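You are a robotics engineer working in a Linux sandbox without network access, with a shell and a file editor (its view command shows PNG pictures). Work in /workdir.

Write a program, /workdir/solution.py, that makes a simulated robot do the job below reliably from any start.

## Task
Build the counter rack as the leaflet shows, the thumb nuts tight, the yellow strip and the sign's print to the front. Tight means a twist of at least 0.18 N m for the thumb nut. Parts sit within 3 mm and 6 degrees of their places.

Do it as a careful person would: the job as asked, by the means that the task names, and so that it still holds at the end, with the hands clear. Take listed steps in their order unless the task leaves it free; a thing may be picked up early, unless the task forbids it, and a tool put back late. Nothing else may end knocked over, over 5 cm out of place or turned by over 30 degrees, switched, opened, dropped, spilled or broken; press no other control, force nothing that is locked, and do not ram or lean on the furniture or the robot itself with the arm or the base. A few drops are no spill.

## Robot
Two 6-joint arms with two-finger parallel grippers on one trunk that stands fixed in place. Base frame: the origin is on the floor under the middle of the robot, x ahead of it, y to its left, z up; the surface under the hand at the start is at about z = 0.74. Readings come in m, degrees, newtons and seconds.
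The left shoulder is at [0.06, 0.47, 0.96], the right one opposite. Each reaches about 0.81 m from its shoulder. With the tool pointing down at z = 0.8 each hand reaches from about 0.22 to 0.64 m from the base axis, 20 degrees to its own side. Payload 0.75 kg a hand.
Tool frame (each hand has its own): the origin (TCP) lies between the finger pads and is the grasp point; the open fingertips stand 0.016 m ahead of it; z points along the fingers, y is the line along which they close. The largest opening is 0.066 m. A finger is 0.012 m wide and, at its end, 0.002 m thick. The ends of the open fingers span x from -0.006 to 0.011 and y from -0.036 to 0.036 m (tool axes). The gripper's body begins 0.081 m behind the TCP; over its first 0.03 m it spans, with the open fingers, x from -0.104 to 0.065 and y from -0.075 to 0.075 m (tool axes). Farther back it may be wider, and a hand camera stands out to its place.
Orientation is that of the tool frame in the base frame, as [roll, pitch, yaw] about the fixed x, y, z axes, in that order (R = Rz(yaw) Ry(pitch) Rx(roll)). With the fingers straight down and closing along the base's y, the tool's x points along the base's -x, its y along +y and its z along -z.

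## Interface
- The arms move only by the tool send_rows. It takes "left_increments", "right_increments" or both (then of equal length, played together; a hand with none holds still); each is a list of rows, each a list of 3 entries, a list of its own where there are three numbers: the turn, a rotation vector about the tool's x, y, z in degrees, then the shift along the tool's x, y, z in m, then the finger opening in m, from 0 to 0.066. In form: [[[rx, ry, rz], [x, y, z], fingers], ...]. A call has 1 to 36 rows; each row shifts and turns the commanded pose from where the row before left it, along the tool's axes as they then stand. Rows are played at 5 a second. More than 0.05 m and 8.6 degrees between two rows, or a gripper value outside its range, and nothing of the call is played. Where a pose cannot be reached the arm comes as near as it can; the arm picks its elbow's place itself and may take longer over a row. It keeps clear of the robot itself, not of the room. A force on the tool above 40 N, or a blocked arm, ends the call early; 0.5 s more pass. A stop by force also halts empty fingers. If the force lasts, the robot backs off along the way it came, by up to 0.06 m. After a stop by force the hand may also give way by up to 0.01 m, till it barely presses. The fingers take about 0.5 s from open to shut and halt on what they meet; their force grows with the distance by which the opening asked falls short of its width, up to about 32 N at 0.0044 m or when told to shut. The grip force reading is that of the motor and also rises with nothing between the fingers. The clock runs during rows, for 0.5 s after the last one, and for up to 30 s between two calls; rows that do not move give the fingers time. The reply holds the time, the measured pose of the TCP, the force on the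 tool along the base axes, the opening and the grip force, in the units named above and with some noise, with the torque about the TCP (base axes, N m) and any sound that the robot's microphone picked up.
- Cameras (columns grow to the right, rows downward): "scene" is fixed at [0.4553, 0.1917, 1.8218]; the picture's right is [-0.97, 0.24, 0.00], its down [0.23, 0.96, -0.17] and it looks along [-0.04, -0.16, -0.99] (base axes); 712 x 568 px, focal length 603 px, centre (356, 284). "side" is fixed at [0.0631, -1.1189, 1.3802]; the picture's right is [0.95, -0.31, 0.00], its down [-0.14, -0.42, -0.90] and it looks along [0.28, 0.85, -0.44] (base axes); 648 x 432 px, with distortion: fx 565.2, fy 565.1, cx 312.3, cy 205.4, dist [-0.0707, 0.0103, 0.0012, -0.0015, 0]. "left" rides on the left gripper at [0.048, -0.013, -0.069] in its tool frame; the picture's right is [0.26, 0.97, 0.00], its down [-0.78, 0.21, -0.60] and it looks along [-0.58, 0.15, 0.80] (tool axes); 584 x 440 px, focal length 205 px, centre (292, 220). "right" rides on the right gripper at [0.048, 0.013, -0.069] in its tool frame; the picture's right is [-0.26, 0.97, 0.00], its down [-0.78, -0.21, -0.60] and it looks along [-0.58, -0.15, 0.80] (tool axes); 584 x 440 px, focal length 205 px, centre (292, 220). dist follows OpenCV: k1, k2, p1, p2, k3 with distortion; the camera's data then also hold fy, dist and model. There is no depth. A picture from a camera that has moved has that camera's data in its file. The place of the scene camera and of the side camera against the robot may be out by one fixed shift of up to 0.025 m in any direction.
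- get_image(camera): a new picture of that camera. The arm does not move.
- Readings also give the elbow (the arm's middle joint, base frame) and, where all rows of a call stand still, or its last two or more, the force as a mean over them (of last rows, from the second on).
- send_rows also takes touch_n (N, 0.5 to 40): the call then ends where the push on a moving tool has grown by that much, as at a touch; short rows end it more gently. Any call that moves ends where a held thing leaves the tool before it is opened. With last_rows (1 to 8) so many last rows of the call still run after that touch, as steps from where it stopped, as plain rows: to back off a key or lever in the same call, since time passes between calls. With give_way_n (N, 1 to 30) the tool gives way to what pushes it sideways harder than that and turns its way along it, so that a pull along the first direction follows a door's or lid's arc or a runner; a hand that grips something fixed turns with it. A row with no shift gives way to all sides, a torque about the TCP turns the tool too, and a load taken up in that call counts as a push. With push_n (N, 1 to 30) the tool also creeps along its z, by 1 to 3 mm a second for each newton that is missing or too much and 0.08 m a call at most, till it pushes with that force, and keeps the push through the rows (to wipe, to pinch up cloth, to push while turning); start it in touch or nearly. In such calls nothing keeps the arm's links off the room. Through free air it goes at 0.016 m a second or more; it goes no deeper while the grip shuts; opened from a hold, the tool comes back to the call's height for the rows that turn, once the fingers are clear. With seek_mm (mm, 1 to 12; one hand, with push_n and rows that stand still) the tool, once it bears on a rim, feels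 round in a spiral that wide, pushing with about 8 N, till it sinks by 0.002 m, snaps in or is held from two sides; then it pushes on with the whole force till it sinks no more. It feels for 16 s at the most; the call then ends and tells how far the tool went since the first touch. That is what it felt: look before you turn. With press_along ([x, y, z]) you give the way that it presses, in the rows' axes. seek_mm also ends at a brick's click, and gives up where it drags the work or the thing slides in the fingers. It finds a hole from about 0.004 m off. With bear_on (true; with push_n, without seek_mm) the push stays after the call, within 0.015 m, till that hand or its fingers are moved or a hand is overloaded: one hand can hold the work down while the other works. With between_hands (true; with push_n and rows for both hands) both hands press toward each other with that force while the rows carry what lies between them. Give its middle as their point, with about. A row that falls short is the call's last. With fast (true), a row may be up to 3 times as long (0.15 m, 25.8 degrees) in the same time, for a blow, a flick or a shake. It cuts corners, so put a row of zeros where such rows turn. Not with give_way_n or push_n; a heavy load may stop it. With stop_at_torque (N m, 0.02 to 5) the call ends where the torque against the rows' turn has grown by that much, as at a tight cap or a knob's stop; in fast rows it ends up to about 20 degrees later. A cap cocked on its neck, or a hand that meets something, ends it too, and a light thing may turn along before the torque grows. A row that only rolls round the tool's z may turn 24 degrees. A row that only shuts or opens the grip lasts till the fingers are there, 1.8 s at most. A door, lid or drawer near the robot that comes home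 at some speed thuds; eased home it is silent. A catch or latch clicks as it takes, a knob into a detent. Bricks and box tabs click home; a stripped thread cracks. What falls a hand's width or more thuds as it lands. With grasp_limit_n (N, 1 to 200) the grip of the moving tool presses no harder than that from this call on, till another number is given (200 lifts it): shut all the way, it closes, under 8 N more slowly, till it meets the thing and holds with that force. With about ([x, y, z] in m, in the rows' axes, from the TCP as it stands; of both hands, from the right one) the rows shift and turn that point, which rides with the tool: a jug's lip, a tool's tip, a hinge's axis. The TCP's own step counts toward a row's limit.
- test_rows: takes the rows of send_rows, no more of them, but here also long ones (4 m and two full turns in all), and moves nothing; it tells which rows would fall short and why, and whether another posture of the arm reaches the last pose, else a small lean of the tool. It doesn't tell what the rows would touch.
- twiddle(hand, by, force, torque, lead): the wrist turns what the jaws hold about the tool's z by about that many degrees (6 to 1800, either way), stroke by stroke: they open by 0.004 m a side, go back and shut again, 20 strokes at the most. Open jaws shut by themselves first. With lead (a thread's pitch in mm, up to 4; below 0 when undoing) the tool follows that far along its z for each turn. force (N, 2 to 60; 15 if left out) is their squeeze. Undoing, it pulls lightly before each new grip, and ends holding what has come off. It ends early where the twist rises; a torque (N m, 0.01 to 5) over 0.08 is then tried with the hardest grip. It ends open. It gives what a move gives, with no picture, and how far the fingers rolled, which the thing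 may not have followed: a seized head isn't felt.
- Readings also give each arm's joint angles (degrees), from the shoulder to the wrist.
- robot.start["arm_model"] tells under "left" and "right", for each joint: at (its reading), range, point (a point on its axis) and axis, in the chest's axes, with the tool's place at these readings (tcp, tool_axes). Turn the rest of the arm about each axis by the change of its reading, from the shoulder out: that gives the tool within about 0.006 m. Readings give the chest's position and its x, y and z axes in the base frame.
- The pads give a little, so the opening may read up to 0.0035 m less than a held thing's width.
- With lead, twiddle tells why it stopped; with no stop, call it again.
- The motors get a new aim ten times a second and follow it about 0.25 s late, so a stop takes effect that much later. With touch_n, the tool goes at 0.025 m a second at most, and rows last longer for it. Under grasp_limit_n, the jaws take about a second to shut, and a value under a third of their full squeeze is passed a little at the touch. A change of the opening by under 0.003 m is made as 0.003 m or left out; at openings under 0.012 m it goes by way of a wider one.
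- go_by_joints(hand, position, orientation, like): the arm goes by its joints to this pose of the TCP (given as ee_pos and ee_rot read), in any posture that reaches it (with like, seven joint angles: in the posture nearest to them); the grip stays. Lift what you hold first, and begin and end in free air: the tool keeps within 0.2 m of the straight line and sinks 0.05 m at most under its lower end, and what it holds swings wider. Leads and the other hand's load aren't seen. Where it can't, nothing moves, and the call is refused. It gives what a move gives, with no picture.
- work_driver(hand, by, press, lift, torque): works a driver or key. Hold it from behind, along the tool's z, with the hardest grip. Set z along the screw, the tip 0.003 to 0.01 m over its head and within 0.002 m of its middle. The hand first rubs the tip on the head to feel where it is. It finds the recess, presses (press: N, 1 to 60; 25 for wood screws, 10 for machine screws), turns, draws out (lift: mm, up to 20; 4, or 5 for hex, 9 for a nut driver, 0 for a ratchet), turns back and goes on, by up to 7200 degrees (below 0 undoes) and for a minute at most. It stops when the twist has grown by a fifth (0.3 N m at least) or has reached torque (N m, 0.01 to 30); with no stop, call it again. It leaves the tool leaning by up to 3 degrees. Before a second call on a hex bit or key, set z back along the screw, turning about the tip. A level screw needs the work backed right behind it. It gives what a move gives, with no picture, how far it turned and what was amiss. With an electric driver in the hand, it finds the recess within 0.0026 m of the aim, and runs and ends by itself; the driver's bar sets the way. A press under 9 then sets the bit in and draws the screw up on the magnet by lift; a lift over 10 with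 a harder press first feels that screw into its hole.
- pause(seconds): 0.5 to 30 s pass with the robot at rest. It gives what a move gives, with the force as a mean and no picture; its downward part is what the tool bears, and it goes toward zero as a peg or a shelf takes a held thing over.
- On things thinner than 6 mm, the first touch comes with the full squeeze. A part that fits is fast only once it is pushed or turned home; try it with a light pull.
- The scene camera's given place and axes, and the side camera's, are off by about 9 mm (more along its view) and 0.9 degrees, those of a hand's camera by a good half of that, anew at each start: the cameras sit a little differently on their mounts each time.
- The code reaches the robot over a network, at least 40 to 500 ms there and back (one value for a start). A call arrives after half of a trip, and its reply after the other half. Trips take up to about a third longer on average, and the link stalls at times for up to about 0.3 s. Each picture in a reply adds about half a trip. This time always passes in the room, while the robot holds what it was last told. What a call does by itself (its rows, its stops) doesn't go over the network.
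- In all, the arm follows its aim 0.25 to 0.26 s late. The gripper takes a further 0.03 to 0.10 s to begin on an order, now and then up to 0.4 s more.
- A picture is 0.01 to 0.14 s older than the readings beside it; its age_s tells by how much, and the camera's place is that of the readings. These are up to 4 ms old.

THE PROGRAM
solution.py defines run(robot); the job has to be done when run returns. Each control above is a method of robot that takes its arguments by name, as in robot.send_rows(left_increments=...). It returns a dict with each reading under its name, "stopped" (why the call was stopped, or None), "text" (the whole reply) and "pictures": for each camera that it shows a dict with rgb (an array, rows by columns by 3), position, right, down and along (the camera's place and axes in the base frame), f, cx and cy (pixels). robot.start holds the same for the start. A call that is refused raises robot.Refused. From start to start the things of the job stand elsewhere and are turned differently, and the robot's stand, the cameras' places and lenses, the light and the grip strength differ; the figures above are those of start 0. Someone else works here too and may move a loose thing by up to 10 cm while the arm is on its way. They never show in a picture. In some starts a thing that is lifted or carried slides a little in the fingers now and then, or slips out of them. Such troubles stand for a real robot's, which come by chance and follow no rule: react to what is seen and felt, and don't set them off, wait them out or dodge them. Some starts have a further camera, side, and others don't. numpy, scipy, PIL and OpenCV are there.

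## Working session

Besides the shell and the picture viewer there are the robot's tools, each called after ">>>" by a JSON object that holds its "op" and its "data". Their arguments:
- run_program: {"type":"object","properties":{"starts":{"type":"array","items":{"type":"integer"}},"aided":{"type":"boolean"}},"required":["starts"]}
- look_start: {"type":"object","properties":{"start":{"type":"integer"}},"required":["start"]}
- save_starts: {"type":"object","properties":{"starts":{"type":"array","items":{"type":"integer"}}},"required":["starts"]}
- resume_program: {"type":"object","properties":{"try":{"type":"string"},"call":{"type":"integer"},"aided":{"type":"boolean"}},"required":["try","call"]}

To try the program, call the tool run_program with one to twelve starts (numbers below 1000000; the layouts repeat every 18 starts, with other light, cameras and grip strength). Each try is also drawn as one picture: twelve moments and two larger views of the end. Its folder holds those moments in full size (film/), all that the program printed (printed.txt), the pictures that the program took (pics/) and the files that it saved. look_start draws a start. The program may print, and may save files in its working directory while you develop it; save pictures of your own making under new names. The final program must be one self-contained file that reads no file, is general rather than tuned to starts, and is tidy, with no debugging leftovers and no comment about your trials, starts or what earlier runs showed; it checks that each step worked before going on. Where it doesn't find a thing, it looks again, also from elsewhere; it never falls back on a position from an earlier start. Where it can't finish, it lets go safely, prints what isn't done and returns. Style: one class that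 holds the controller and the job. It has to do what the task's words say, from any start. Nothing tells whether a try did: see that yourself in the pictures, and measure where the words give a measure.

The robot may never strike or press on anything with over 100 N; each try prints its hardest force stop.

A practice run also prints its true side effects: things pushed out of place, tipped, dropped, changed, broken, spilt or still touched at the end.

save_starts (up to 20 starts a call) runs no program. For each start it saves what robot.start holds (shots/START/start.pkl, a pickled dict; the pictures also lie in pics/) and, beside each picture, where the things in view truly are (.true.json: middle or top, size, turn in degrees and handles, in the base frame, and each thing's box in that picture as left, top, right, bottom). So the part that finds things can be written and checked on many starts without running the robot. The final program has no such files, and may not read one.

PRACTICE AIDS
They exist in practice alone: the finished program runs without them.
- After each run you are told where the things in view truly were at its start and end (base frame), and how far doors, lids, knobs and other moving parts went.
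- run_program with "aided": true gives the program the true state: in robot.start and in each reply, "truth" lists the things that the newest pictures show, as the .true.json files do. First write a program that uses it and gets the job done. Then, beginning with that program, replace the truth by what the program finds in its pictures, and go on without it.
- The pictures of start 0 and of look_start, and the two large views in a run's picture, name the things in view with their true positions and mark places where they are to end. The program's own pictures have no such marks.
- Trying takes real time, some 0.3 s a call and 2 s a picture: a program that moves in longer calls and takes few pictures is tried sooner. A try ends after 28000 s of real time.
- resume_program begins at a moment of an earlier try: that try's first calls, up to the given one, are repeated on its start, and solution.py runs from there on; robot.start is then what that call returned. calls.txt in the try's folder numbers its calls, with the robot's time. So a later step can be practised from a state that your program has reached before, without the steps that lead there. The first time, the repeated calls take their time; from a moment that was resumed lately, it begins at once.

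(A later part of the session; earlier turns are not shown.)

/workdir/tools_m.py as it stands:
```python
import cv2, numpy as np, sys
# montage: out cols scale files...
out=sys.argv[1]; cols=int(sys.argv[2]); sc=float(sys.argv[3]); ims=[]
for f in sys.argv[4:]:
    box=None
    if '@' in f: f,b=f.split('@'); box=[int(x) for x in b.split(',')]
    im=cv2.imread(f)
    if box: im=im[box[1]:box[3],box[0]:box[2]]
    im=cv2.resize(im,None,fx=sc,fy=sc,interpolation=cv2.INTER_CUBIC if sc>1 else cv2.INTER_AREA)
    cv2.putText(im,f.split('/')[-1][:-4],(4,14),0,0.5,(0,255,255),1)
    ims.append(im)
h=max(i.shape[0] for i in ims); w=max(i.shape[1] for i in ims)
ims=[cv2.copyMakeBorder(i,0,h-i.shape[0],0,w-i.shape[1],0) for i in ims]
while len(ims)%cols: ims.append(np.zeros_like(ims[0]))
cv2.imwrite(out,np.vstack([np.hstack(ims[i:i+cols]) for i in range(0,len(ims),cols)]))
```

View /workdir/tmp/a.png

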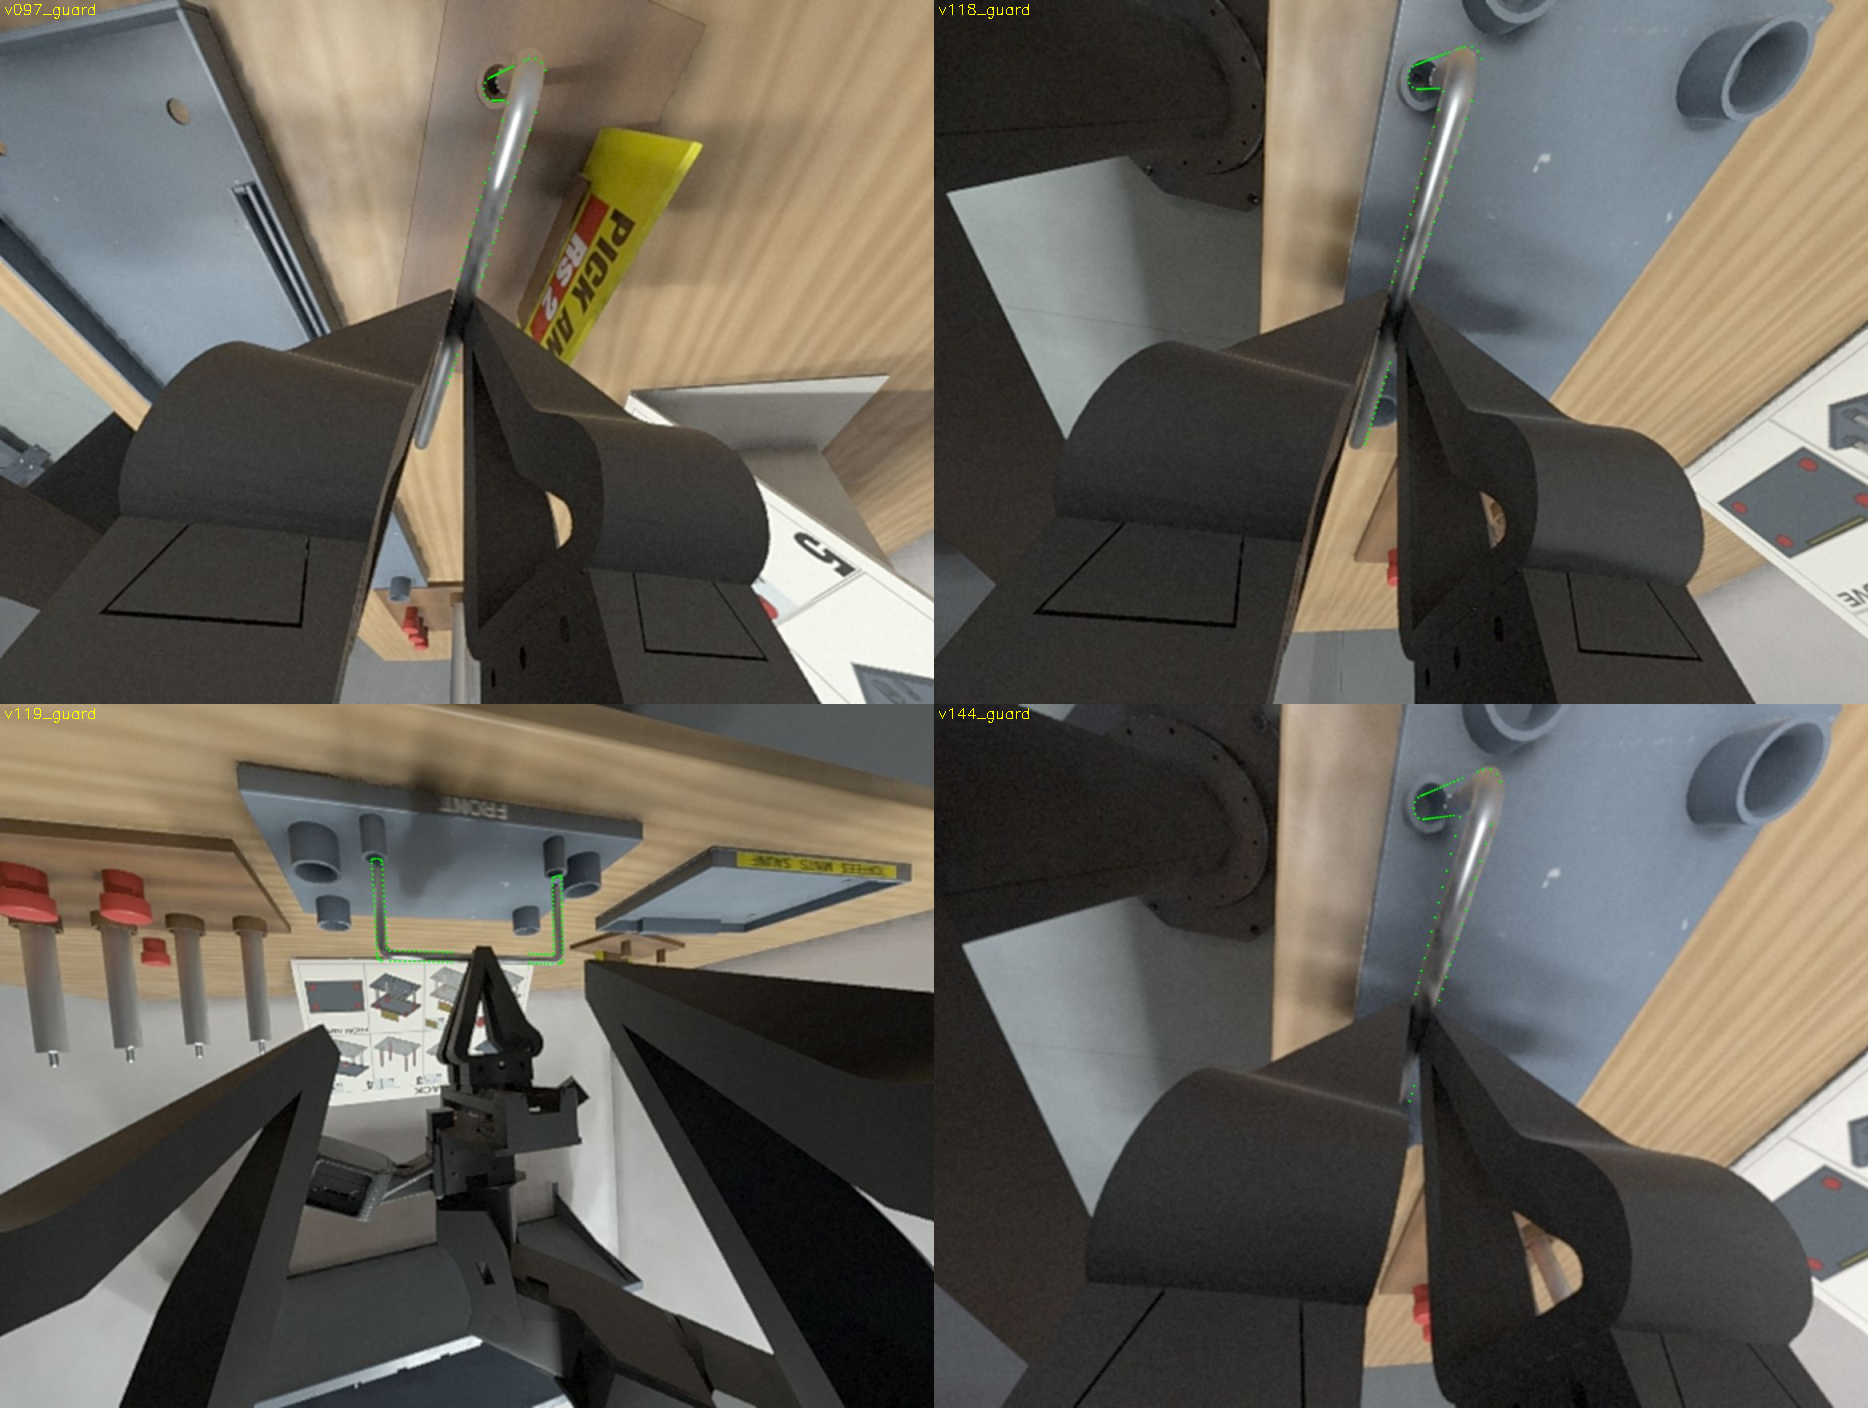

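```bash
cd /workdir/runs; echo == 33; sed -n '/===== post 1/,/===== post 2/p' 029_start33/log.txt | grep -v -E "SURVEY|settle" | cut -c1-180 | awk 'NR<=46'; echo; sed -n '/===== post 1/,/===== post 2/p' 029_start33/log.txt | grep -E "miss|FAULT" | cut -c1-160 | awk 'NR>6 && NR%3==0' | head -30
```

```text
== 33
[118] ===== post 1 t 297.9 cpu 51
[121]   fit right postboard+ 299 0.78 strain 1.1 [ 1.3 -2.9 -0.   0.1 -0.3 -0.4] sd [0.1 0.2 0.2]
[121]   fit right postboard+ 70 0.23 strain 1.5 [-1.8  1.8  0.6  0.4  0.3  0.4] sd [0.3 0.3 0.5]
[121] PICK post right cost 2.6 lean 35 35 [ 44.  55.  47. -34.  89. 108.] [56. 57. 40.  0. 47. -1.] to [0.4551 0.1076 0.7569]
[123]   fit right post 67 0.91 strain 1.0 [-1.1  0.3 -0.8 -0.2  0.   0. ] sd [0.8 0.4 0.8]
[129]   fit right post 62 0.73 strain 1.1 [-0.2 -0.3  1.5 -0.1  0.4  0.1] sd [0.3 0.1 0.6]
[129]   held [ 0.   0.2  0.7  0.3 -0.5 -0.3] open 0.0189 [([0.533, -0.17, 0.854], -90.0, 0, [0.785, 0.923])]
[129] FAULT the post can't be brought to its place as it is held ['fit_post', 'mount']
[136]   fit left base 130 0.69 strain 1.3 [-7.3 -1.7 -6.1 -0.4  1.   0.8] sd [0.6 0.5 0.3]
[136] WATCHER True [-0.1073  0.1439  0.0975] 64
[138]   fit right post 74 0.86 strain 0.6 [-0.1 -0.  -0.  -0.  -0.3  0. ] sd [0.3 0.1 0.3]
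[138]   fit right base 11 1.0 strain 0.7 [ 0.2  1.5 -0.5 -0.2 -0.  -0. ] sd [1.2 1.7 2. ]
[139]   fit left base 137 0.72 strain 0.7 [-0.4  0.  -0.1  0.   0.1  0.1] sd [0.4 0.4 0.3]
[139]   fit left post 55 0.92 strain 2.3 [ 4.3  7.9 -1.4 -0.2 -0.7 -0.7] sd [0.7 2.1 0.7]
[139]   fit left post 55 0.92 strain 2.1 [ 4.4  8.2 -1.5 -0.2 -0.8 -0.5] sd [0.7 2.1 0.7]
[144]   fit right post 79 0.91 strain 0.7 [ 0.1 -0.1  0.   0.1  0.2 -0. ] sd [0.3 0.1 0.3]
[144]   fit right base 15 0.52 strain 2.1 [-0.1  4.   1.5  0.2  0.  -0.1] sd [0.8 0.9 1.9]
[145]   fit left base 122 0.64 strain 0.5 [ 0.1  0.1  0.4 -0.1 -0.1  0. ] sd [0.4 0.4 0.3]
[145]   fit left post 58 0.77 strain 3.4 [-2.4  1.1  0.2 -0.3 -0.2 -0.1] sd [0.3 0.7 0.4]
[145]   fit left post 58 0.77 strain 1.0 [-2.6  1.3  0.3 -0.1  0.  -0. ] sd [0.5 1.6 0.8]
[145] miss post [-1.3 -2.1 25.7 -0.4  0.1  0.1] TRUE (array([-103.1,   40.9,  114. ]), 'tilt', 1, 'yaw', 122, [0.785, 0.923])
[151]   fit right post 77 0.89 strain 1.3 [ 0.8 -0.5 -0.4 -0.  -0.1  0. ] sd [0.3 0.1 0.3]
[151]   fit right base 12 0.44 strain 0.6 [-0.2  1.1  0.4  0.1  0.  -0. ] sd [1.2 0.9 1.9]
[152]   fit left base 126 0.65 strain 0.5 [ 0.1 -0.2  0.1 -0.1  0.1  0. ] sd [0.4 0.4 0.3]
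[152]   fit left post 55 0.77 strain 0.6 [-0.2 -0.1 -1.2 -0.   0.   0. ] sd [0.5 1.5 0.7]
[152]   fit left post 55 0.77 strain 0.5 [-0.2 -0.2 -1.2 -0.   0.   0. ] sd [0.6 1.8 0.9]
[152] miss post [ 0.1  0.  26.1 -0.1  0.2 -0. ] TRUE (array([-101.1,   41. ,  114. ]), 'tilt', 0, 'yaw', 121, [0.785, 0.923])
[154]   fit right post 68 0.89 strain 0.3 [ 0.3 -0.1  0.2 -0.  -0.1  0. ] sd [1.  0.2 0.3]
[154]   fit right base 19 0.63 strain 0.6 [ 0.4  1.  -0.2  0.  -0.1  0. ] sd [0.7 0.8 1.6]
[155]   fit left base 114 0.62 strain 0.6 [-0.4 -0.1  0.1 -0.1  0.1 -0. ] sd [0.5 0.4 0.3]
[155]   fit left post 39 0.68 strain 1.2 [-1.1  0.4 -0.8 -0.2 -0.1 -0. ] sd [0.4 0.7 1.4]
[155]   fit left post 40 0.66 strain 0.5 [-1.   0.9 -0.1 -0.1 -0.1  0. ] sd [0.6 1.8 1.8]
[155] miss post [-2.9 -0.8 16.3 -0.1  0.5  0.3] TRUE (array([-103.2,   42.9,  107. ]), 'tilt', 1, 'yaw', 122, [0.778, 0.916])
[157]   fit right post 72 0.86 strain 1.2 [ 1.8 -0.2 -0.   0.1 -0.6 -0. ] sd [0.4 0.1 0.3]
[157]   fit right base 9 0.6 strain 0.3 [-0.6  0.3  0.3  0.   0.   0. ] sd [1.4 1.  1.9]
[158]   fit left base 140 0.72 strain 0.7 [ 0.4  0.2 -0.1  0.1 -0.1  0.1] sd [0.4 0.4 0.3]
[158]   fit left post 54 0.75 strain 2.0 [-0.5  2.   4.1  0.1  0.2 -0.1] sd [0.5 1.5 0.6]
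[158]   fit left post 56 0.78 strain 1.7 [-0.5  2.2  4.   0.1  0.2 -0.1] sd [0.6 1.8 0.7]
[163]   fit right post 77 0.89 strain 0.4 [ 0.2  0.  -0.1  0.1 -0.2 -0. ] sd [0.4 0.1 0.3]
[163]   fit right base 13 0.5 strain 1.7 [-0.7  2.9  1.5  0.2  0.1 -0.2] sd [1.  0.9 1.9]
[164]   fit left base 126 0.63 strain 0.4 [-0.3 -0.1  0.  -0.1 -0.   0.1] sd [0.5 0.4 0.3]
[164]   fit left post 54 0.77 strain 1.1 [-0.  -0.8 -2.2 -0.1  0.1  0. ] sd [0.5 1.5 0.7]
[164]   fit left post 54 0.77 strain 0.9 [-0.1 -0.9 -2.1 -0.1  0.1  0. ] sd [0.6 1.8 0.9]
[164] miss post [ 0.4 -0.2 24.   0.1 -0.1  0.1] TRUE (array([-99.1,  41.2, 112. ]), 'tilt', 0, 'yaw', 122, [0.783, 0.921])
[166]   fit right post 66 0.84 strain 0.8 [ 2.1 -0.1  0.3 -0.1 -0.9  0. ] sd [1.  0.2 0.3]
[166]   fit right base 21 1.0 strain 4.1 [ 7.   3.2 -1.2 -0.1 -0.4 -0.3] sd [0.9 1.  1.8]

[185] miss post [-0.9 -0.3 24.3 -0.3  0.  -0.2] TRUE (array([-101.2,   43. ,  111. ]), 'tilt', 1, 'yaw', 122, [0.782, 0.92])
[199] miss post [-3.5 -0.2 18.6  0.   0.3  0.1] TRUE (array([-105.1,   40.8,  107. ]), 'tilt', 1, 'yaw', 122, [0.778, 0.916])
[222] miss post [-0.6 -0.4 26.2 -0.1  0.2  0.1] TRUE (array([-101.,   40.,  114.]), 'tilt', 1, 'yaw', 123, [0.785, 0.923])
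[245] miss post [-0.4 -1.5 26.9 -0.1  0.1  0.1] TRUE (array([-102.1,   41. ,  115. ]), 'tilt', 0, 'yaw', 123, [0.786, 0.924])
[260] miss post [-3.   1.2 18.7 -0.1  0.5 -0. ] TRUE (array([-102.3,   44. ,  107. ]), 'tilt', 1, 'yaw', 123, [0.778, 0.916])
[277] miss post [-3.8 -0.5 17.6 -0.4 -1.  -0.1] TRUE (array([-104.3,   43.8,  107. ]), 'tilt', 1, 'yaw', 123, [0.778, 0.916])
[294] miss post [ 0.1 -0.1 25.  -0.   0.   0. ] TRUE (array([-100.3,   43.1,  113. ]), 'tilt', 0, 'yaw', 123, [0.784, 0.922])
[306] miss post [-4.9 -1.9 19.3  0.   0.9 -0.2] TRUE (array([-106.1,   40.7,  107. ]), 'tilt', 1, 'yaw', 123, [0.778, 0.916])
[328] miss post [-0.1 -1.  25.7 -0.1 -0.1 -0. ] TRUE (array([-101. ,   39.1,  114. ]), 'tilt', 1, 'yaw', 123, [0.785, 0.923])
[351] miss post [-1.3 -2.2 26.7 -0.1  0.3 -0. ] TRUE (array([-101.3,   44. ,  114. ]), 'tilt', 0, 'yaw', 123, [0.785, 0.924])
[370] miss post [-1.5 -1.1 23.3 -0.2  0.1  0. ] TRUE (array([-99.5,  46.2, 110. ]), 'tilt', 0, 'yaw', 123, [0.781, 0.92])
[382] miss post [ 2.   1.5 -0.3 -1.1  0.4 -0.3] TRUE (array([-95.5,  47.5,  85. ]), 'tilt', 0, 'yaw', 123, [0.756, 0.894])
```

```bash
cd /workdir/runs; for n in 21 23 30 31 33; do echo == $n; grep -E "=====" 029_start$n/log.txt | awk '{gsub(/[\[\]]/,"",$1); printf "%s:%s%s ", $1,$3,$4}'; echo; done;  for n in 21 23; do echo == $n; sed -n '/===== the sign/,$p' 029_start$n/log.txt | grep -E "miss|FAULT|held|WATCH|PICK" | cut -c1-160 | head -24; done
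```

```text
== 21
0:findingthe 25:sortingthe 59:thebase 88:theguard 130:post1 158:post2 183:post3 213:post4 244:thetop 276:nut1 381:nut2 480:nut3 574:nut4 655:thesign 839:clearingthe 
== 23
0:findingthe 25:sortingthe 59:thebase 86:theguard 113:post1 149:post2 179:post3 205:post4 231:thetop 271:nut1 366:nut2 469:nut3 550:nut4 623:thesign 819:clearingthe 
== 30
0:findingthe 25:sortingthe 60:thebase 87:theguard 119:post1 152:post2 177:post3 211:post4 238:thetop 276:nut1 371:nut2 478:nut3 570:nut4 729:thesign 764:clearingthe 
== 31
0:findingthe 25:sortingthe 84:thebase 126:theguard 163:post1 207:post2 240:post3 268:post4 308:thetop 341:nut1 443:nut2 643:nut3 729:nut4 888:thesign 1037:clearingthe 
== 33
0:findingthe 25:sortingthe 60:thebase 89:theguard 118:post1 382:post2 414:post3 449:post4 487:thetop 547:nut1 645:nut2 784:nut3 870:nut4 951:thesign 1003:clearingthe 
== 21
[659] PICK sign left cost 1.8 lean 24 24 [ -4.  59.  43. -24.  80.  96.] [-43.  44.  44. -18.  75.  49.] to [0.4683 0.0134 0.8835]
[672]   held [ 4.7  0.3  0.4  0.5 -0.2 -0.1] open 0.002 [([0.618, 0.35, 0.83], -97.0, 1, [0.792, 0.868])]
[675] WATCHER True [-0.1867 -0.0539  0.1262] 56
[683] miss sign [ 0.7  1.1 23.4 -1.   0.  -0.3] TRUE (array([ -1.,  69., 205.]), 'tilt', 1, 'yaw', 1, [0.907, 0.983])
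[688] miss sign [ 1.  -0.4 21.  -0.6  0.2 -0.4] TRUE (array([ -1.,  67., 205.]), 'tilt', 2, 'yaw', 1, [0.906, 0.983])
[695] miss sign [ 0.5  1.3 26.2  0.1  0.5  0.7] TRUE (array([ -1.,  68., 208.]), 'tilt', 2, 'yaw', 2, [0.91, 0.986])
[700] miss sign [ 0.4  0.8 26.9  0.1 -0.1 -0.2] TRUE (array([ -1.,  68., 208.]), 'tilt', 2, 'yaw', 1, [0.911, 0.986])
[704] miss sign [ 0.   3.6  4.6  2.  -0.8 -0.3] TRUE (array([ -2.,  69., 186.]), 'tilt', 2, 'yaw', 1, [0.888, 0.964])
[712] miss sign [ 1.3  1.1 24.7 -0.1 -0.  -0.1] TRUE (array([  0.,  69., 206.]), 'tilt', 2, 'yaw', 1, [0.908, 0.984])
[717] miss sign [-0.1  0.  22.6 -0.3  0.6  0.2] TRUE (array([ -1.,  69., 204.]), 'tilt', 2, 'yaw', 2, [0.905, 0.982])
[720] miss sign [-0.2 -0.6 19.2  1.   0.1 -0.2] TRUE (array([ -2.,  67., 200.]), 'tilt', 2, 'yaw', 1, [0.903, 0.978])
[729] miss sign [ 1.4  0.5 23.1 -0.   0.  -0.3] TRUE (array([  0.,  66., 204.]), 'tilt', 1, 'yaw', 1, [0.907, 0.982])
[734] miss sign [ 0.7  0.2 21.7  0.1  0.2 -0. ] TRUE (array([  0.,  66., 203.]), 'tilt', 1, 'yaw', 2, [0.905, 0.981])
[737] miss sign [ 1.3 -0.2 19.4  0.4 -0.2 -0.1] TRUE (array([  0.,  65., 201.]), 'tilt', 1, 'yaw', 1, [0.903, 0.978])
[744] miss sign [ 1.3  0.8 23.8 -0.2 -0.3 -0.3] TRUE (array([ -1.,  71., 205.]), 'tilt', 1, 'yaw', 1, [0.907, 0.983])
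[749] miss sign [ 0.7  0.5 24.9 -0.2 -0.   0.5] TRUE (array([ -1.,  71., 206.]), 'tilt', 1, 'yaw', 2, [0.908, 0.984])
[754] miss sign [ 0.4  0.9 24.9  0.4  0.1 -0.2] TRUE (array([ -2.,  71., 206.]), 'tilt', 2, 'yaw', 1, [0.908, 0.984])
[759] miss sign [ 2.2 -0.4 18.7 -1.8 -1.7  0. ] TRUE (array([ -1.,  71., 200.]), 'tilt', 2, 'yaw', 1, [0.9, 0.979])
[763] miss sign [ 1.   0.3  1.6  0.8 -1.7  0.4] TRUE (array([ -2.,  70., 183.]), 'tilt', 2, 'yaw', 1, [0.884, 0.962])
[771] miss sign [-0.4 -0.2 23.8 -0.4  0.1  0.3] TRUE (array([ -1.,  64., 205.]), 'tilt', 1, 'yaw', 2, [0.907, 0.983])
[774] miss sign [ 0.7 -0.9 19.   0.7 -0.3 -0.3] TRUE (array([ -1.,  63., 200.]), 'tilt', 2, 'yaw', 1, [0.903, 0.978])
[786] miss sign [ 2.7  2.5 41.8  1.1 -1.6 -0.3] TRUE (array([  0.,  74., 223.]), 'tilt', 3, 'yaw', 1, [0.924, 1.002])
[792] miss sign [-1.8 -2.2 23.  -0.1 -0.1  0.4] TRUE (array([ -3.,  70., 204.]), 'tilt', 1, 'yaw', 2, [0.907, 0.982])
[801] miss sign [-7.3  0.8 36.8  0.6  4.3  0.1] TRUE (array([ -6.,  72., 218.]), 'tilt', 5, 'yaw', 1, [0.916, 1.0])
== 23
[625] PICK sign left cost 2.1 lean 24 24 [ -5.  52.  56. -25.  73.  95.] [-40.  43.  47. -20.  76.  57.] to [0.4749 0.01   0.8841]
[633]   held [ 3.8  0.2  1.8  0.5  0.3 -0.5] open 0.002 [([0.611, 0.308, 0.828], -94.0, 0, [0.791, 0.866])]
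[636] WATCHER True [-0.2055 -0.0551  0.07  ] 72
[644] miss sign [ 0.5  1.2 21.6 -0.4  0.6 -0.3] TRUE (array([ -1.9,  70. , 202. ]), 'tilt', 1, 'yaw', 1, [0.904, 0.98])
[649] miss sign [-2.  -1.5 22.1 -1.3  0.1 -0.2] TRUE (array([ -2.8,  69. , 202. ]), 'tilt', 0, 'yaw', 1, [0.905, 0.98])
[653] miss sign [-0.6  0.4 24.7 -0.1 -0.   0.2] TRUE (array([ -1.8,  69. , 205. ]), 'tilt', 1, 'yaw', 1, [0.907, 0.983])
[657] miss sign [ 1.4  2.9  6.7  2.1 -0.7 -0.3] TRUE (array([  0.2,  69.2, 187. ]), 'tilt', 2, 'yaw', 1, [0.889, 0.965])
[666] miss sign [ 0.5  1.2 22.9  0.4  0.1 -0.7] TRUE (array([  0. ,  71.2, 203. ]), 'tilt', 1, 'yaw', 1, [0.906, 0.981])
[671] miss sign [ 0.4  0.5 24.6 -0.7  0.1  0.7] TRUE (array([  0. ,  71.2, 205. ]), 'tilt', 0, 'yaw', 2, [0.908, 0.983])
[676] miss sign [ 0.2 -0.9 21.4 -1.7 -0.1 -0.3] TRUE (array([ -1. ,  71.1, 202. ]), 'tilt', 1, 'yaw', 1, [0.904, 0.979])
[681] miss sign [-0.9  2.8 25.3  2.   0.1  0.4] TRUE (array([ -2.,  71., 206.]), 'tilt', 3, 'yaw', 1, [0.908, 0.983])
[684] miss sign [ 0.8  4.8 20.2  3.2 -0.6  0.4] TRUE (array([ -0. ,  72.2, 201. ]), 'tilt', 3, 'yaw', 1, [0.903, 0.979])
[692] miss sign [ 0.5  0.4 24.1 -0.2 -0.2 -0.2] TRUE (array([ -0.8,  68.1, 205. ]), 'tilt', 1, 'yaw', 1, [0.907, 0.982])
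[695] miss sign [ 1.   0.1 21.2 -0.9 -0.9 -0.4] TRUE (array([ -0.8,  68.1, 201. ]), 'tilt', 1, 'yaw', 1, [0.903, 0.98])
[705] miss sign [ 0.7  1.6 23.5 -0.2  0.1  0.6] TRUE (array([ -0.1,  73.2, 204. ]), 'tilt', 0, 'yaw', 2, [0.906, 0.982])
[710] miss sign [-0.2 -0.1 24.3  0.2  0.3 -0.7] TRUE (array([ -1. ,  71.1, 205. ]), 'tilt', 1, 'yaw', 1, [0.907, 0.982])
[713] miss sign [ 0.5  0.5 18.2  0.9 -0.6 -0.7] TRUE (array([ -1. ,  71.1, 198. ]), 'tilt', 1, 'yaw', 0, [0.9, 0.976])
[722] miss sign [ 0.3  2.1 24.5 -0.3  0.3  1.2] TRUE (array([ -0.7,  67.1, 205. ]), 'tilt', 0, 'yaw', 2, [0.908, 0.983])
[727] miss sign [ 0.3 -0.4 26.3  0.6 -0.2 -0.9] TRUE (array([ -0.5,  65.1, 207. ]), 'tilt', 1, 'yaw', 0, [0.909, 0.985])
[730] miss sign [ 0.3  0.1 22.  -0.4  0.2  0.1] TRUE (array([ -0.6,  66.1, 203. ]), 'tilt', 0, 'yaw', 1, [0.905, 0.98])
[733] miss sign [ 1.7  0.2 20.9  1.  -0.7 -0.6] TRUE (array([  0.5,  65.2, 201. ]), 'tilt', 1, 'yaw', 1, [0.903, 0.979])
[739] miss sign [ 0.7  0.2 23.3 -0.7  0.2  0.1] TRUE (array([ -0.2,  74.2, 204. ]), 'tilt', 0, 'yaw', 2, [0.906, 0.981])
[742] miss sign [ 1.1  3.8 20.3 -0.8 -0.7  1.8] TRUE (array([ -0.2,  74.2, 201. ]), 'tilt', 1, 'yaw', 2, [0.903, 0.98])
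[749] miss sign [ 0.7 -1.6 24.3 -0.1  0.2 -1.4] TRUE (array([  0.7,  62.2, 205. ]), 'tilt', 1, 'yaw', 0, [0.907, 0.983])
```

```bash
cd /workdir/runs; sed -n '/===== the sign/,$p' 029_start21/log.txt | sed -n '12,48p' | cut -c1-150; python3 ../tools_m.py ../tmp/a.png 2 1.5 029_start21/v694_sign.jpg@380,0,1000,450 029_start21/v694_pan+.jpg@380,0,1000,450 029_start21/v695_sign.jpg@280,100,900,550 029_start21/v695_pan+.jpg@280,100,900,550
```

```text
[675] WATCHER True [-0.1867 -0.0539  0.1262] 56
[677]   fit left sign 56 1.0 strain 2.0 [ 2.8 -0.1 -1.6  0.3 -2.8  0.1] sd [2.4 0.1 1.3]
[677]   fit left pan+ 213 0.8 strain 0.6 [ 1.3 -0.3 -0.3  0.1 -0.1 -0.2] sd [0.5 0.1 0.4]
[678]   fit right pan+ 246 0.68 strain 0.4 [-0.   0.1 -0.3 -0.   0.   0.1] sd [0.3 0.2 0.2]
[678]   fit right sign 133 0.87 strain 4.1 [-2.   2.   2.  -0.1  1.  -0.8] sd [0.2 0.4 0.1]
[678]   fit right sign 137 0.9 strain 2.0 [-2.   3.6  1.4  0.4  0.5 -0.4] sd [0.2 0.6 0.2]
[681] settle left True 2 [ 5.8 -0.7  8.7] -> [0.1 0.  2. ] [0.4 0.2 0. ]
[682]   fit left sign 55 1.0 strain 1.8 [ 1.5 -0.8 -1.8 -0.2 -1.9  0.4] sd [2.5 0.1 1.3]
[682]   fit left pan+ 182 0.78 strain 1.2 [-0.4  0.3  1.1  0.3 -0.   0.2] sd [0.4 0.3 0.4]
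[683]   fit right pan+ 211 0.67 strain 0.3 [ 0.1 -0.1  0.4  0.  -0.  -0. ] sd [0.3 0.2 0.2]
[683]   fit right sign 141 0.81 strain 3.0 [-1.6  1.7  0.6 -0.3  1.5 -0.5] sd [0.2 0.4 0.2]
[683]   fit right sign 139 0.8 strain 1.5 [-1.7  2.3  0.4 -0.1  1.6 -0.1] sd [0.2 0.5 0.2]
[683] miss sign [ 0.7  1.1 23.4 -1.   0.  -0.3] TRUE (array([ -1.,  69., 205.]), 'tilt', 1, 'yaw', 1, [0.907, 0.983])
[686] settle left True 2 [-2.1  0.9  1.8] -> [ 0.1 -0.4 -0.7] [ 0.3 -0.  -0.1]
[687]   fit left sign 56 1.0 strain 1.5 [ 0.4 -0.3 -1.6  0.1 -1.1  0.3] sd [2.3 0.1 1.3]
[687]   fit left pan+ 179 0.7 strain 0.8 [-0.2  0.3 -0.3  0.1 -0.2  0.2] sd [0.4 0.2 0.4]
[688]   fit right pan+ 187 0.66 strain 0.4 [ 0.   0.4 -0.2  0.  -0.   0.1] sd [0.3 0.2 0.2]
[688]   fit right sign 125 0.72 strain 1.9 [-0.5 -0.3 -0.8 -0.7  0.8 -0.4] sd [0.2 0.3 0.2]
[688]   fit right sign 125 0.72 strain 1.9 [-0.5 -0.3 -0.8 -0.7  0.8 -0.4] sd [0.2 0.4 0.2]
[688] miss sign [ 1.  -0.4 21.  -0.6  0.2 -0.4] TRUE (array([ -1.,  67., 205.]), 'tilt', 2, 'yaw', 1, [0.906, 0.983])
[693] settle left True 4 [-0.  -0.5  2.2] -> [ 0.3 -0.9  0.9] [-0.2  0.2  0.1]
[694]   fit left sign 56 1.0 strain 0.7 [ 0.4  0.2 -0.7  0.3 -0.5  0.4] sd [2.1 0.1 1.2]
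[694]   fit left pan+ 199 0.79 strain 2.1 [-0.8  1.   1.2 -0.2  0.4 -0.5] sd [0.4 0.2 0.4]
[695]   fit right pan+ 214 0.67 strain 0.2 [ 0.  -0.   0.2  0.   0.   0. ] sd [0.3 0.2 0.2]
[695]   fit right sign 142 0.82 strain 3.8 [-0.9  1.5  3.1 -0.1  1.6 -0.3] sd [0.2 0.4 0.2]
[695]   fit right sign 140 0.81 strain 2.2 [-0.8  2.1  2.9  0.1  1.5 -0. ] sd [0.2 0.5 0.2]
[695] miss sign [ 0.5  1.3 26.2  0.1  0.5  0.7] TRUE (array([ -1.,  68., 208.]), 'tilt', 2, 'yaw', 2, [0.91, 0.986])
[698] settle left True 2 [ 0.4 -0.8  5.3] -> [-0.1  0.1  2. ] [ 0.2 -0.1 -0. ]
[699]   fit left sign 57 1.0 strain 1.9 [ 1.  -0.5 -2.   0.1 -1.5  0.2] sd [2.1 0.1 1.2]
[699]   fit left pan+ 192 0.75 strain 0.4 [ 0.4  0.4  0.1  0.  -0.1  0.1] sd [0.4 0.3 0.4]
[700]   fit right pan+ 207 0.65 strain 0.3 [ 0.  -0.  -0.1 -0.  -0.   0.1] sd [0.3 0.2 0.2]
[700]   fit right sign 140 0.81 strain 3.1 [-0.5  1.3  3.  -0.1  1.2 -0.3] sd [0.2 0.4 0.2]
[700]   fit right sign 143 0.83 strain 2.0 [-0.5  1.6  2.9 -0.   1.2 -0.1] sd [0.2 0.5 0.2]
[700] miss sign [ 0.4  0.8 26.9  0.1 -0.1 -0.2] TRUE (array([ -1.,  68., 208.]), 'tilt', 2, 'yaw', 1, [0.911, 0.986])
[703]   fit left sign 20 1.0 strain 1.0 [-0.3  0.1 -1.   0.4  0.   0.1] sd [3.  2.2 1.3]
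[703]   fit left pan+ 150 0.67 strain 0.6 [-0.6  0.5  0.7  0.   0.   0.1] sd [0.5 0.2 0.4]
[704]   fit right pan+ 181 0.68 strain 0.5 [-0.  -0.  -0.   0.1  0.1 -0. ] sd [0.3 0.2 0.2]
```

View /workdir/tmp/a.png

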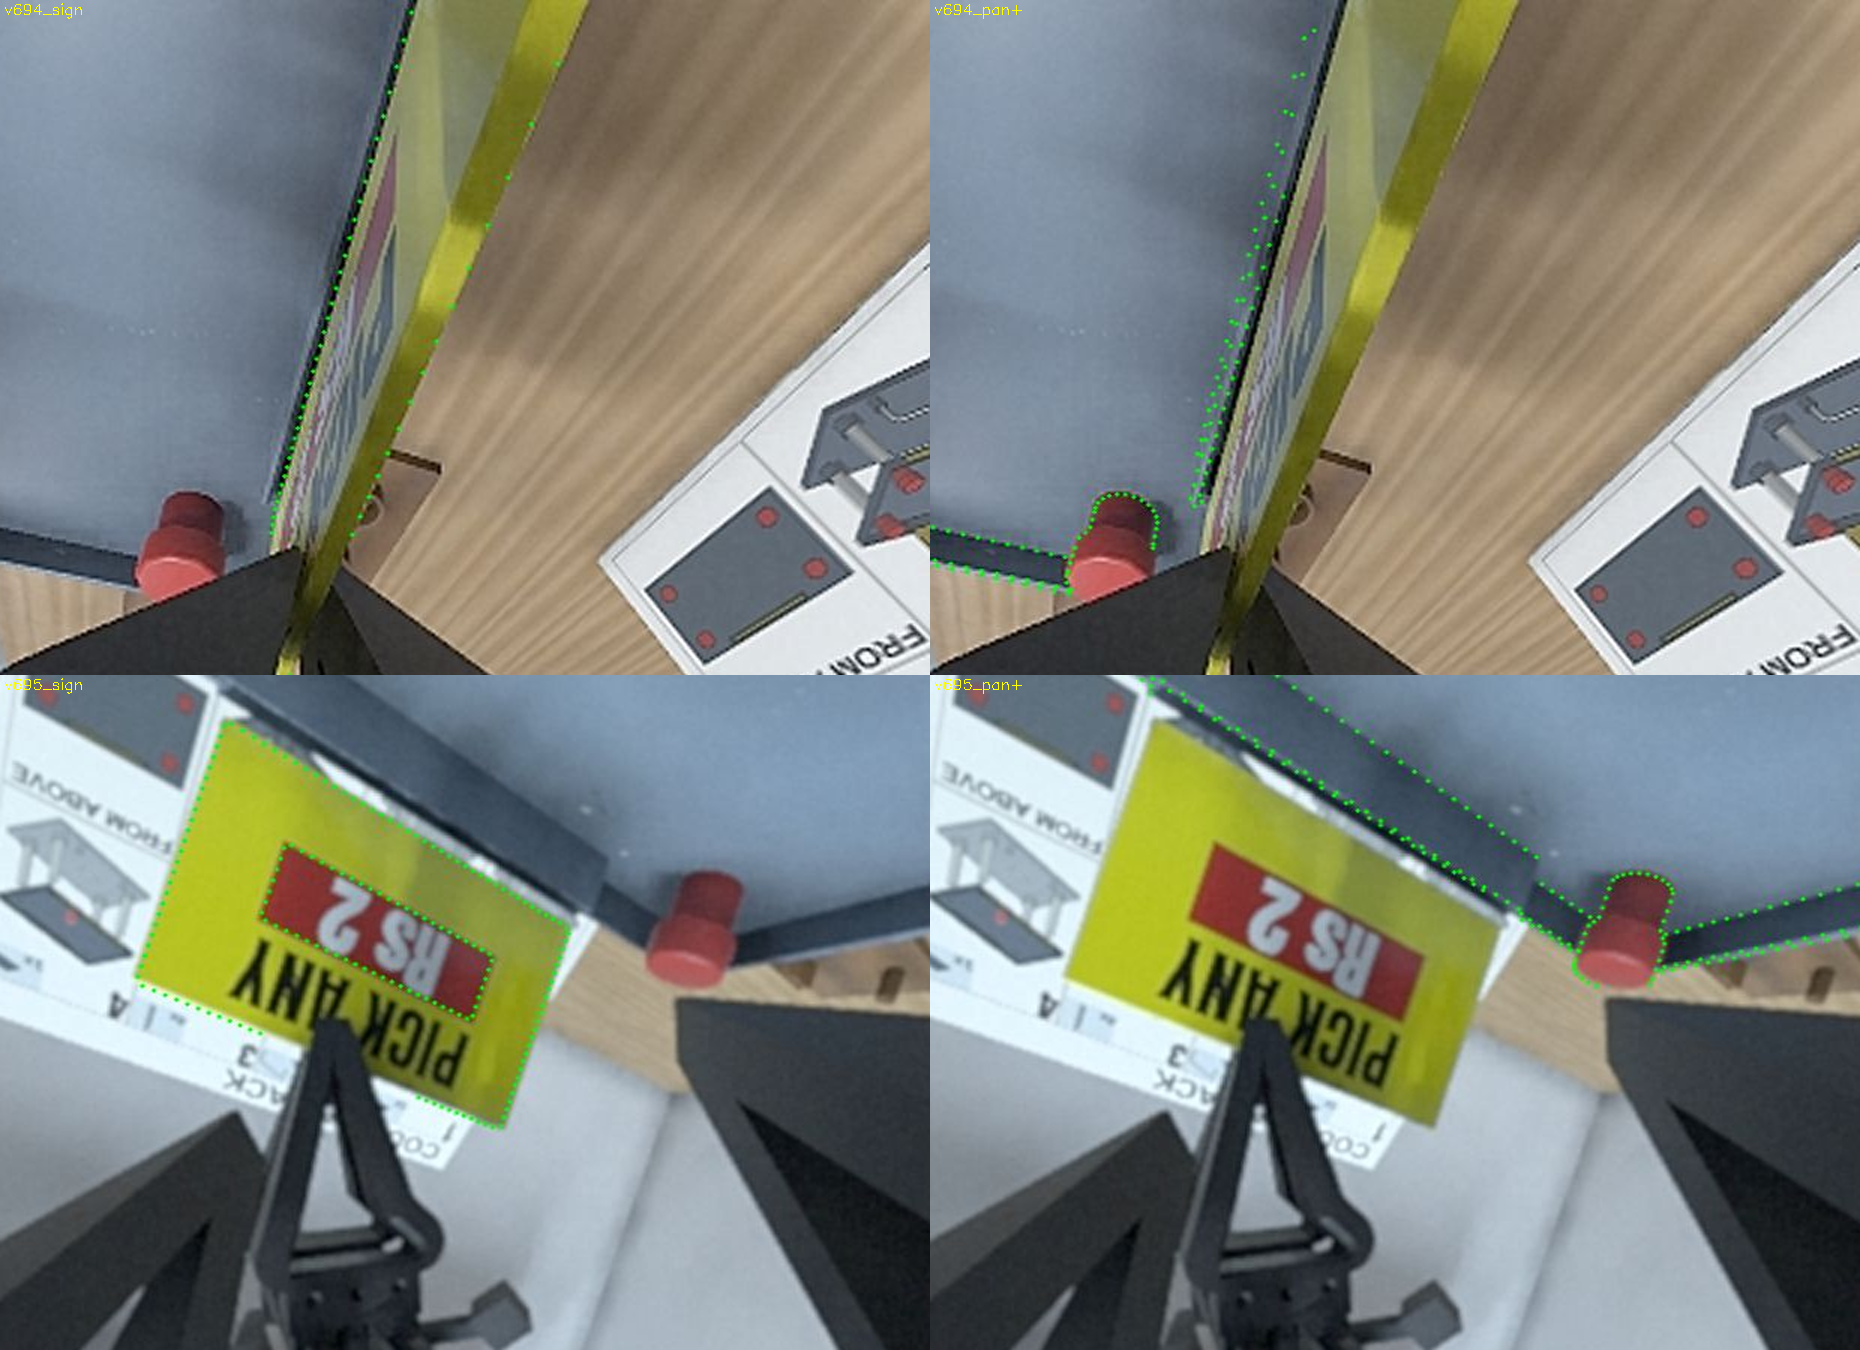

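```bash
cd /workdir/runs; for n in 21 23 30 31 33; do echo == $n; grep -E "DIP|===== nut|FAULT the nut| stud " 029_start$n/log.txt | sed -E 's/array\(//; s/F \[[^]]*\]//; s/, .yaw.*\[(0\.[0-9]+),.*/ \1/; s/ +/ /g' | awk '/=====/{print ""; printf "%s: ", $4; next} /stud \[/{s=$0; sub(/.*stud/,"",s); sub(/ *-?0\. *\]/,"]",s); printf "s%s", s; next} /FAULT/{printf " FAULT "; next} {s=$0; sub(/.*rest/,"",s); gsub(/.tilt., /,"",s); sub(/ *[0-9.]+ *\]\), /,"|",s); printf " r%s;", s}' | sed -E 's/ +/ /g; s/, /,/g' | cut -c1-900; done
```

```text
== 21

1: s [-1.9 -1.6] r [ 1.5 -1. -0.9] ([-97.,53.,|1 0.894;s [ 0.6 -0.1] r [ 1.2 -0.2 -3.9] ([-94.,47.,|0 0.89;
2: s [-1.1 -1.7] r [ 1. -1.9 -1. ] ([-90.,-42.,|1 0.894;s [ 0.2 -0.8] r [ 0.5 -0. -3.8] ([-94.,-48.,|0 0.89;
3: s [0.7 0.] r [ 1. 2.2 -2.1] ([ 90.,43.,|0 0.894;s [0.5 2.2] r [ 3.4 1.1 -0. ] ([ 92.,51.,|1 0.894;s [-0.1 -0.1] r [ 1.5 1. -3.8] ([ 93.,50.,|1 0.89;
4: s [-1.4 -0.4] r [ 0.7 0.6 -1.1] ([ 97.,-55.,|0 0.894;s [0.8 1.2] r [-0.2 0.3 -4. ] ([ 94.,-48.,|0 0.89;
== 23

1: s [-0.8 1.6] r [ 1. -0.9 -1.9] ([-99. ,53.2,|1 0.894;s [ 0.6 -0.2] r [ 0.1 -0.4 -3.9] ([-95.5,47.5,|1 0.89;
2: s [-1.5 -1.5] r [ 2. -1.6 -0.3] ([-90.3,-41.4,|1 0.894;s [ 1.1 -0.9] r [ 0.2 -0.4 -3.8] ([-93. ,-46.6,|1 0.89;
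3: s [2.2 1.6] r [ 0.8 0.7 -1.8] ([ 90.1,44.4,|1 0.894;s [0.8 0.3] r [ 0.7 -0.1 -3.9] ([ 92.8,49.6,|0 0.89;
4: s [1.2 0.8] r [ 1.1 1.1 -0.7] ([ 94. ,-53.6,|1 0.894;s [0.3 0.3] r [ 0.8 0.2 -4. ] ([ 93.4,-45.6,|1 0.89;
== 30

1: s [ 0.1 -1.2] r [ 2.1 -1.2 -2. ] ([-97.,55.,|1 0.894;s [ 0.1 -0.3] r [ 0.6 -1.2 -4. ] ([-93.1,49.6,|0 0.89;
2: s [-1.2 -2.] r [ 1.2 -2. -0.5] ([-90.,-43.,|0 0.894;s [1.4 0.2] r [ 1.8 -2.7 0.3] ([-93.,-46.,|1 0.894;s [-0.4 -1.1] r [-0. 0. -3.9] ([-93.,-48.,|0 0.89;
3: s [ 2.1 -0.2] r [ 1.7 2.1 -3.3] ([ 90.,44.,|2 0.893;s [0.4 1.4] r [1.8 2.4 0.4] ([ 92.,50.,|1 0.893;s [-0.3 0.3] r [ 1.4 0.8 -3.8] ([ 93.,50.,|1 0.89;
4: s [ 1.8 -0.6] r [ 1.5 1. -0.7] ([ 97.,-51.,|0 0.894;s [-3.2 -2.8] r [ 1.5 2. -0.1] ([ 96.,-48.,|0 0.894;s [ 0.4 -0.4] r [ 1. 0.2 -0.1] ([ 98.,-48.,|0 0.894;s [ 0. -0.1] r [1.2 0.1 0. ] ([ 98.,-47.,|1 0.894;s [0.2 0.1] r [0.9 0.2 0.1] ([ 98.,-50.,|0 0.894;s [-0.2 0.3] r [ 0.9 0.2 -0.1] ([ 96.,-48.,|0 0.894;s [ 0.4 -0.4] r [ 1.2 1. -0.2] ([ 99.,-49.,|0 0.894;s [ 0.2 -1.] r [ 0.9 -0. 0. ] ([ 98.,-49.,|0 0.894;s [0.2 0.2] r [1. 0.2 0.2] ([100.,-47.,|0 0.894;s ['fit_nut','start_nut','slip_on']s [2.3 1.9] r [ 0.1 -0.1 -1.7] ([ 96.,-52.,|1 0.894;s [0.2 0.3] r [ 0.2 -0.6 -3.8] ([ 92.,-45.,|2 0.89;
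== 31

1: s [-0.5 2.5] r [ 3.1 -1.5 -2.5] ([-100. ,56.3,|1 0.894;s [ 1.1 -1.4] r [ 0.5 -0.3 -4.2] ([-95.9,48.3,|1 0.89;
2: s [ 0.7 -0.2] r [ 1.7 -1.1 0.1] ([-90.6,-41.2,|1 0.894;s [ 1.3 -0.7] r [ 2.5 -1.7 -0.1] ([-93.2,-44.6,|1 0.894;s [-3.3 3.8] r [ 1.7 -1.5 -0. ] ([-97.2,-48.7,|1 0.894;s [0.1 1.3] r [ 1.9 -2. -0. ] ([-99.2,-47.7,|1 0.894;s [1.1 0.4] r [ 1.1 -1.4 0.1] ([-100.1,-50.8,|0 0.894;s [-0.6 -0.4] r [ 2.2 -1.6 0.1] ([-101.2,-47.8,|0 0.894;s [-0.1 0.1] r [ 2.3 -1.8 0.1] ([-98.1,-49.7,|0 0.894;s [-0.8 -0.4] r [ 2.1 -2.6 0.2] ([-100.1,-50.8,|0 0.894;s [1.2 0.5] r [ 2.4 -1.7 -0. ] ([-98.2,-47.7,|0 0.894;s ['fit_nut','start_nut','slip_on']s [ 2.3 -2.2] r [ 1.6 -1.1 -0.7] ([-87.7,-40.1,|1 0.894;s [ 0.8 -0.6] r [ 0.2 0.6 -4.2] ([-92.4,-46.3,|2 0.889;
3: s [1.9 0.8] r [ 1.6 3. -2.4] ([ 88.6,42.1,|5 0.892;s [1.5 1.2] r [ 0.4 0. -3.6] ([ 94.3,49.3,|1 0.89;
4: s [-1.5 -3.1] r [ 0.6 1.2 -0.9] ([101. ,-54.5,|1 0.894;s [-0.1 0.1] r [1.5 0.9 0.1] ([ 98.8,-48.6,|1 0.894;s [ 0.3 -0.6] r [ 0.3 1.1 -0.1] ([ 98.8,-48.6,|1 0.894;s [0.1 0.4] r [ 0.3 1. -0.1] ([ 98.7,-47.6,|1 0.894;s [-0.3 -0.2] r [1.5 0.5 0.1] ([ 98.8,-50.6,|1 0.893;s [ 0.2 -0.1] r [ 0.2 0.7 -0. ] ([ 97.8,-48.6,|1 0.893;s [-0.4 0.6] r [ 0.8 0.2 -0.2] ([100.8,-50.5,|1 0.893;s [ 0.4 -0.1] r [1.6 1. 0.1] ([ 96.8,-48.7,|1 0.894;s [ 0.2 -0.1] r [ 1.7 1.1 -0.1] ([ 99.7,-46.5,|1 0.894;s ['fit_nut','start_nut','slip_on']s [2.5 1.9] r [-0.2 -0.2 -0.8] ([ 97.9,-51.6,|1 0.894;s [0.2 0.1] r [ 0.2 0.6 -4. ] ([ 93.6,-44.8,|1 0.89;
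== 33

1: s [-1.4 1.9] r [ 1.3 -0.9 -1.2] ([-99. ,53.2,|0 0.894;s [0.5 0.1] r [ 1.2 -0.6 -3.8] ([-96.4,45.8,|1 0.89;
2: s [-1.5 -1.1] r [ 0.3 -1.3 -1.3] ([-96.8,-52.6,|0 0.894;s [ 0.2 -0.1] r [ 0.7 -1.6 0. ] ([-91.1,-49.1,|1 0.893;s [ 0.6 -0.7] r [ 1. -2.3 0.2] ([-91. ,-46.5,|1 0.894;s [ 1. -0.6] r [ 0.8 -1.4 0.1] ([-92. ,-45.5,|1 0.894;s [0.4 0.] r [ 0.7 0.8 -4. ] ([-92.1,-49.2,|1 0.89;
3: s [2.3 1.6] r [ 1.1 0.6 -1.7] ([ 89.6,43. ,|1 0.894;s [0.5 0.4] r [ 1.7 -0.6 -4.1] ([ 93.1,49.3,|0 0.89;
4: s [2.4 0.2] r [0.8 2.2 0.4] ([ 87.8,-51.5,|1 0.894;s [-0.2 -0.2] r [ 0.6 0.6 -3.9] ([ 94.4,-46. ,|0 0.89;
```

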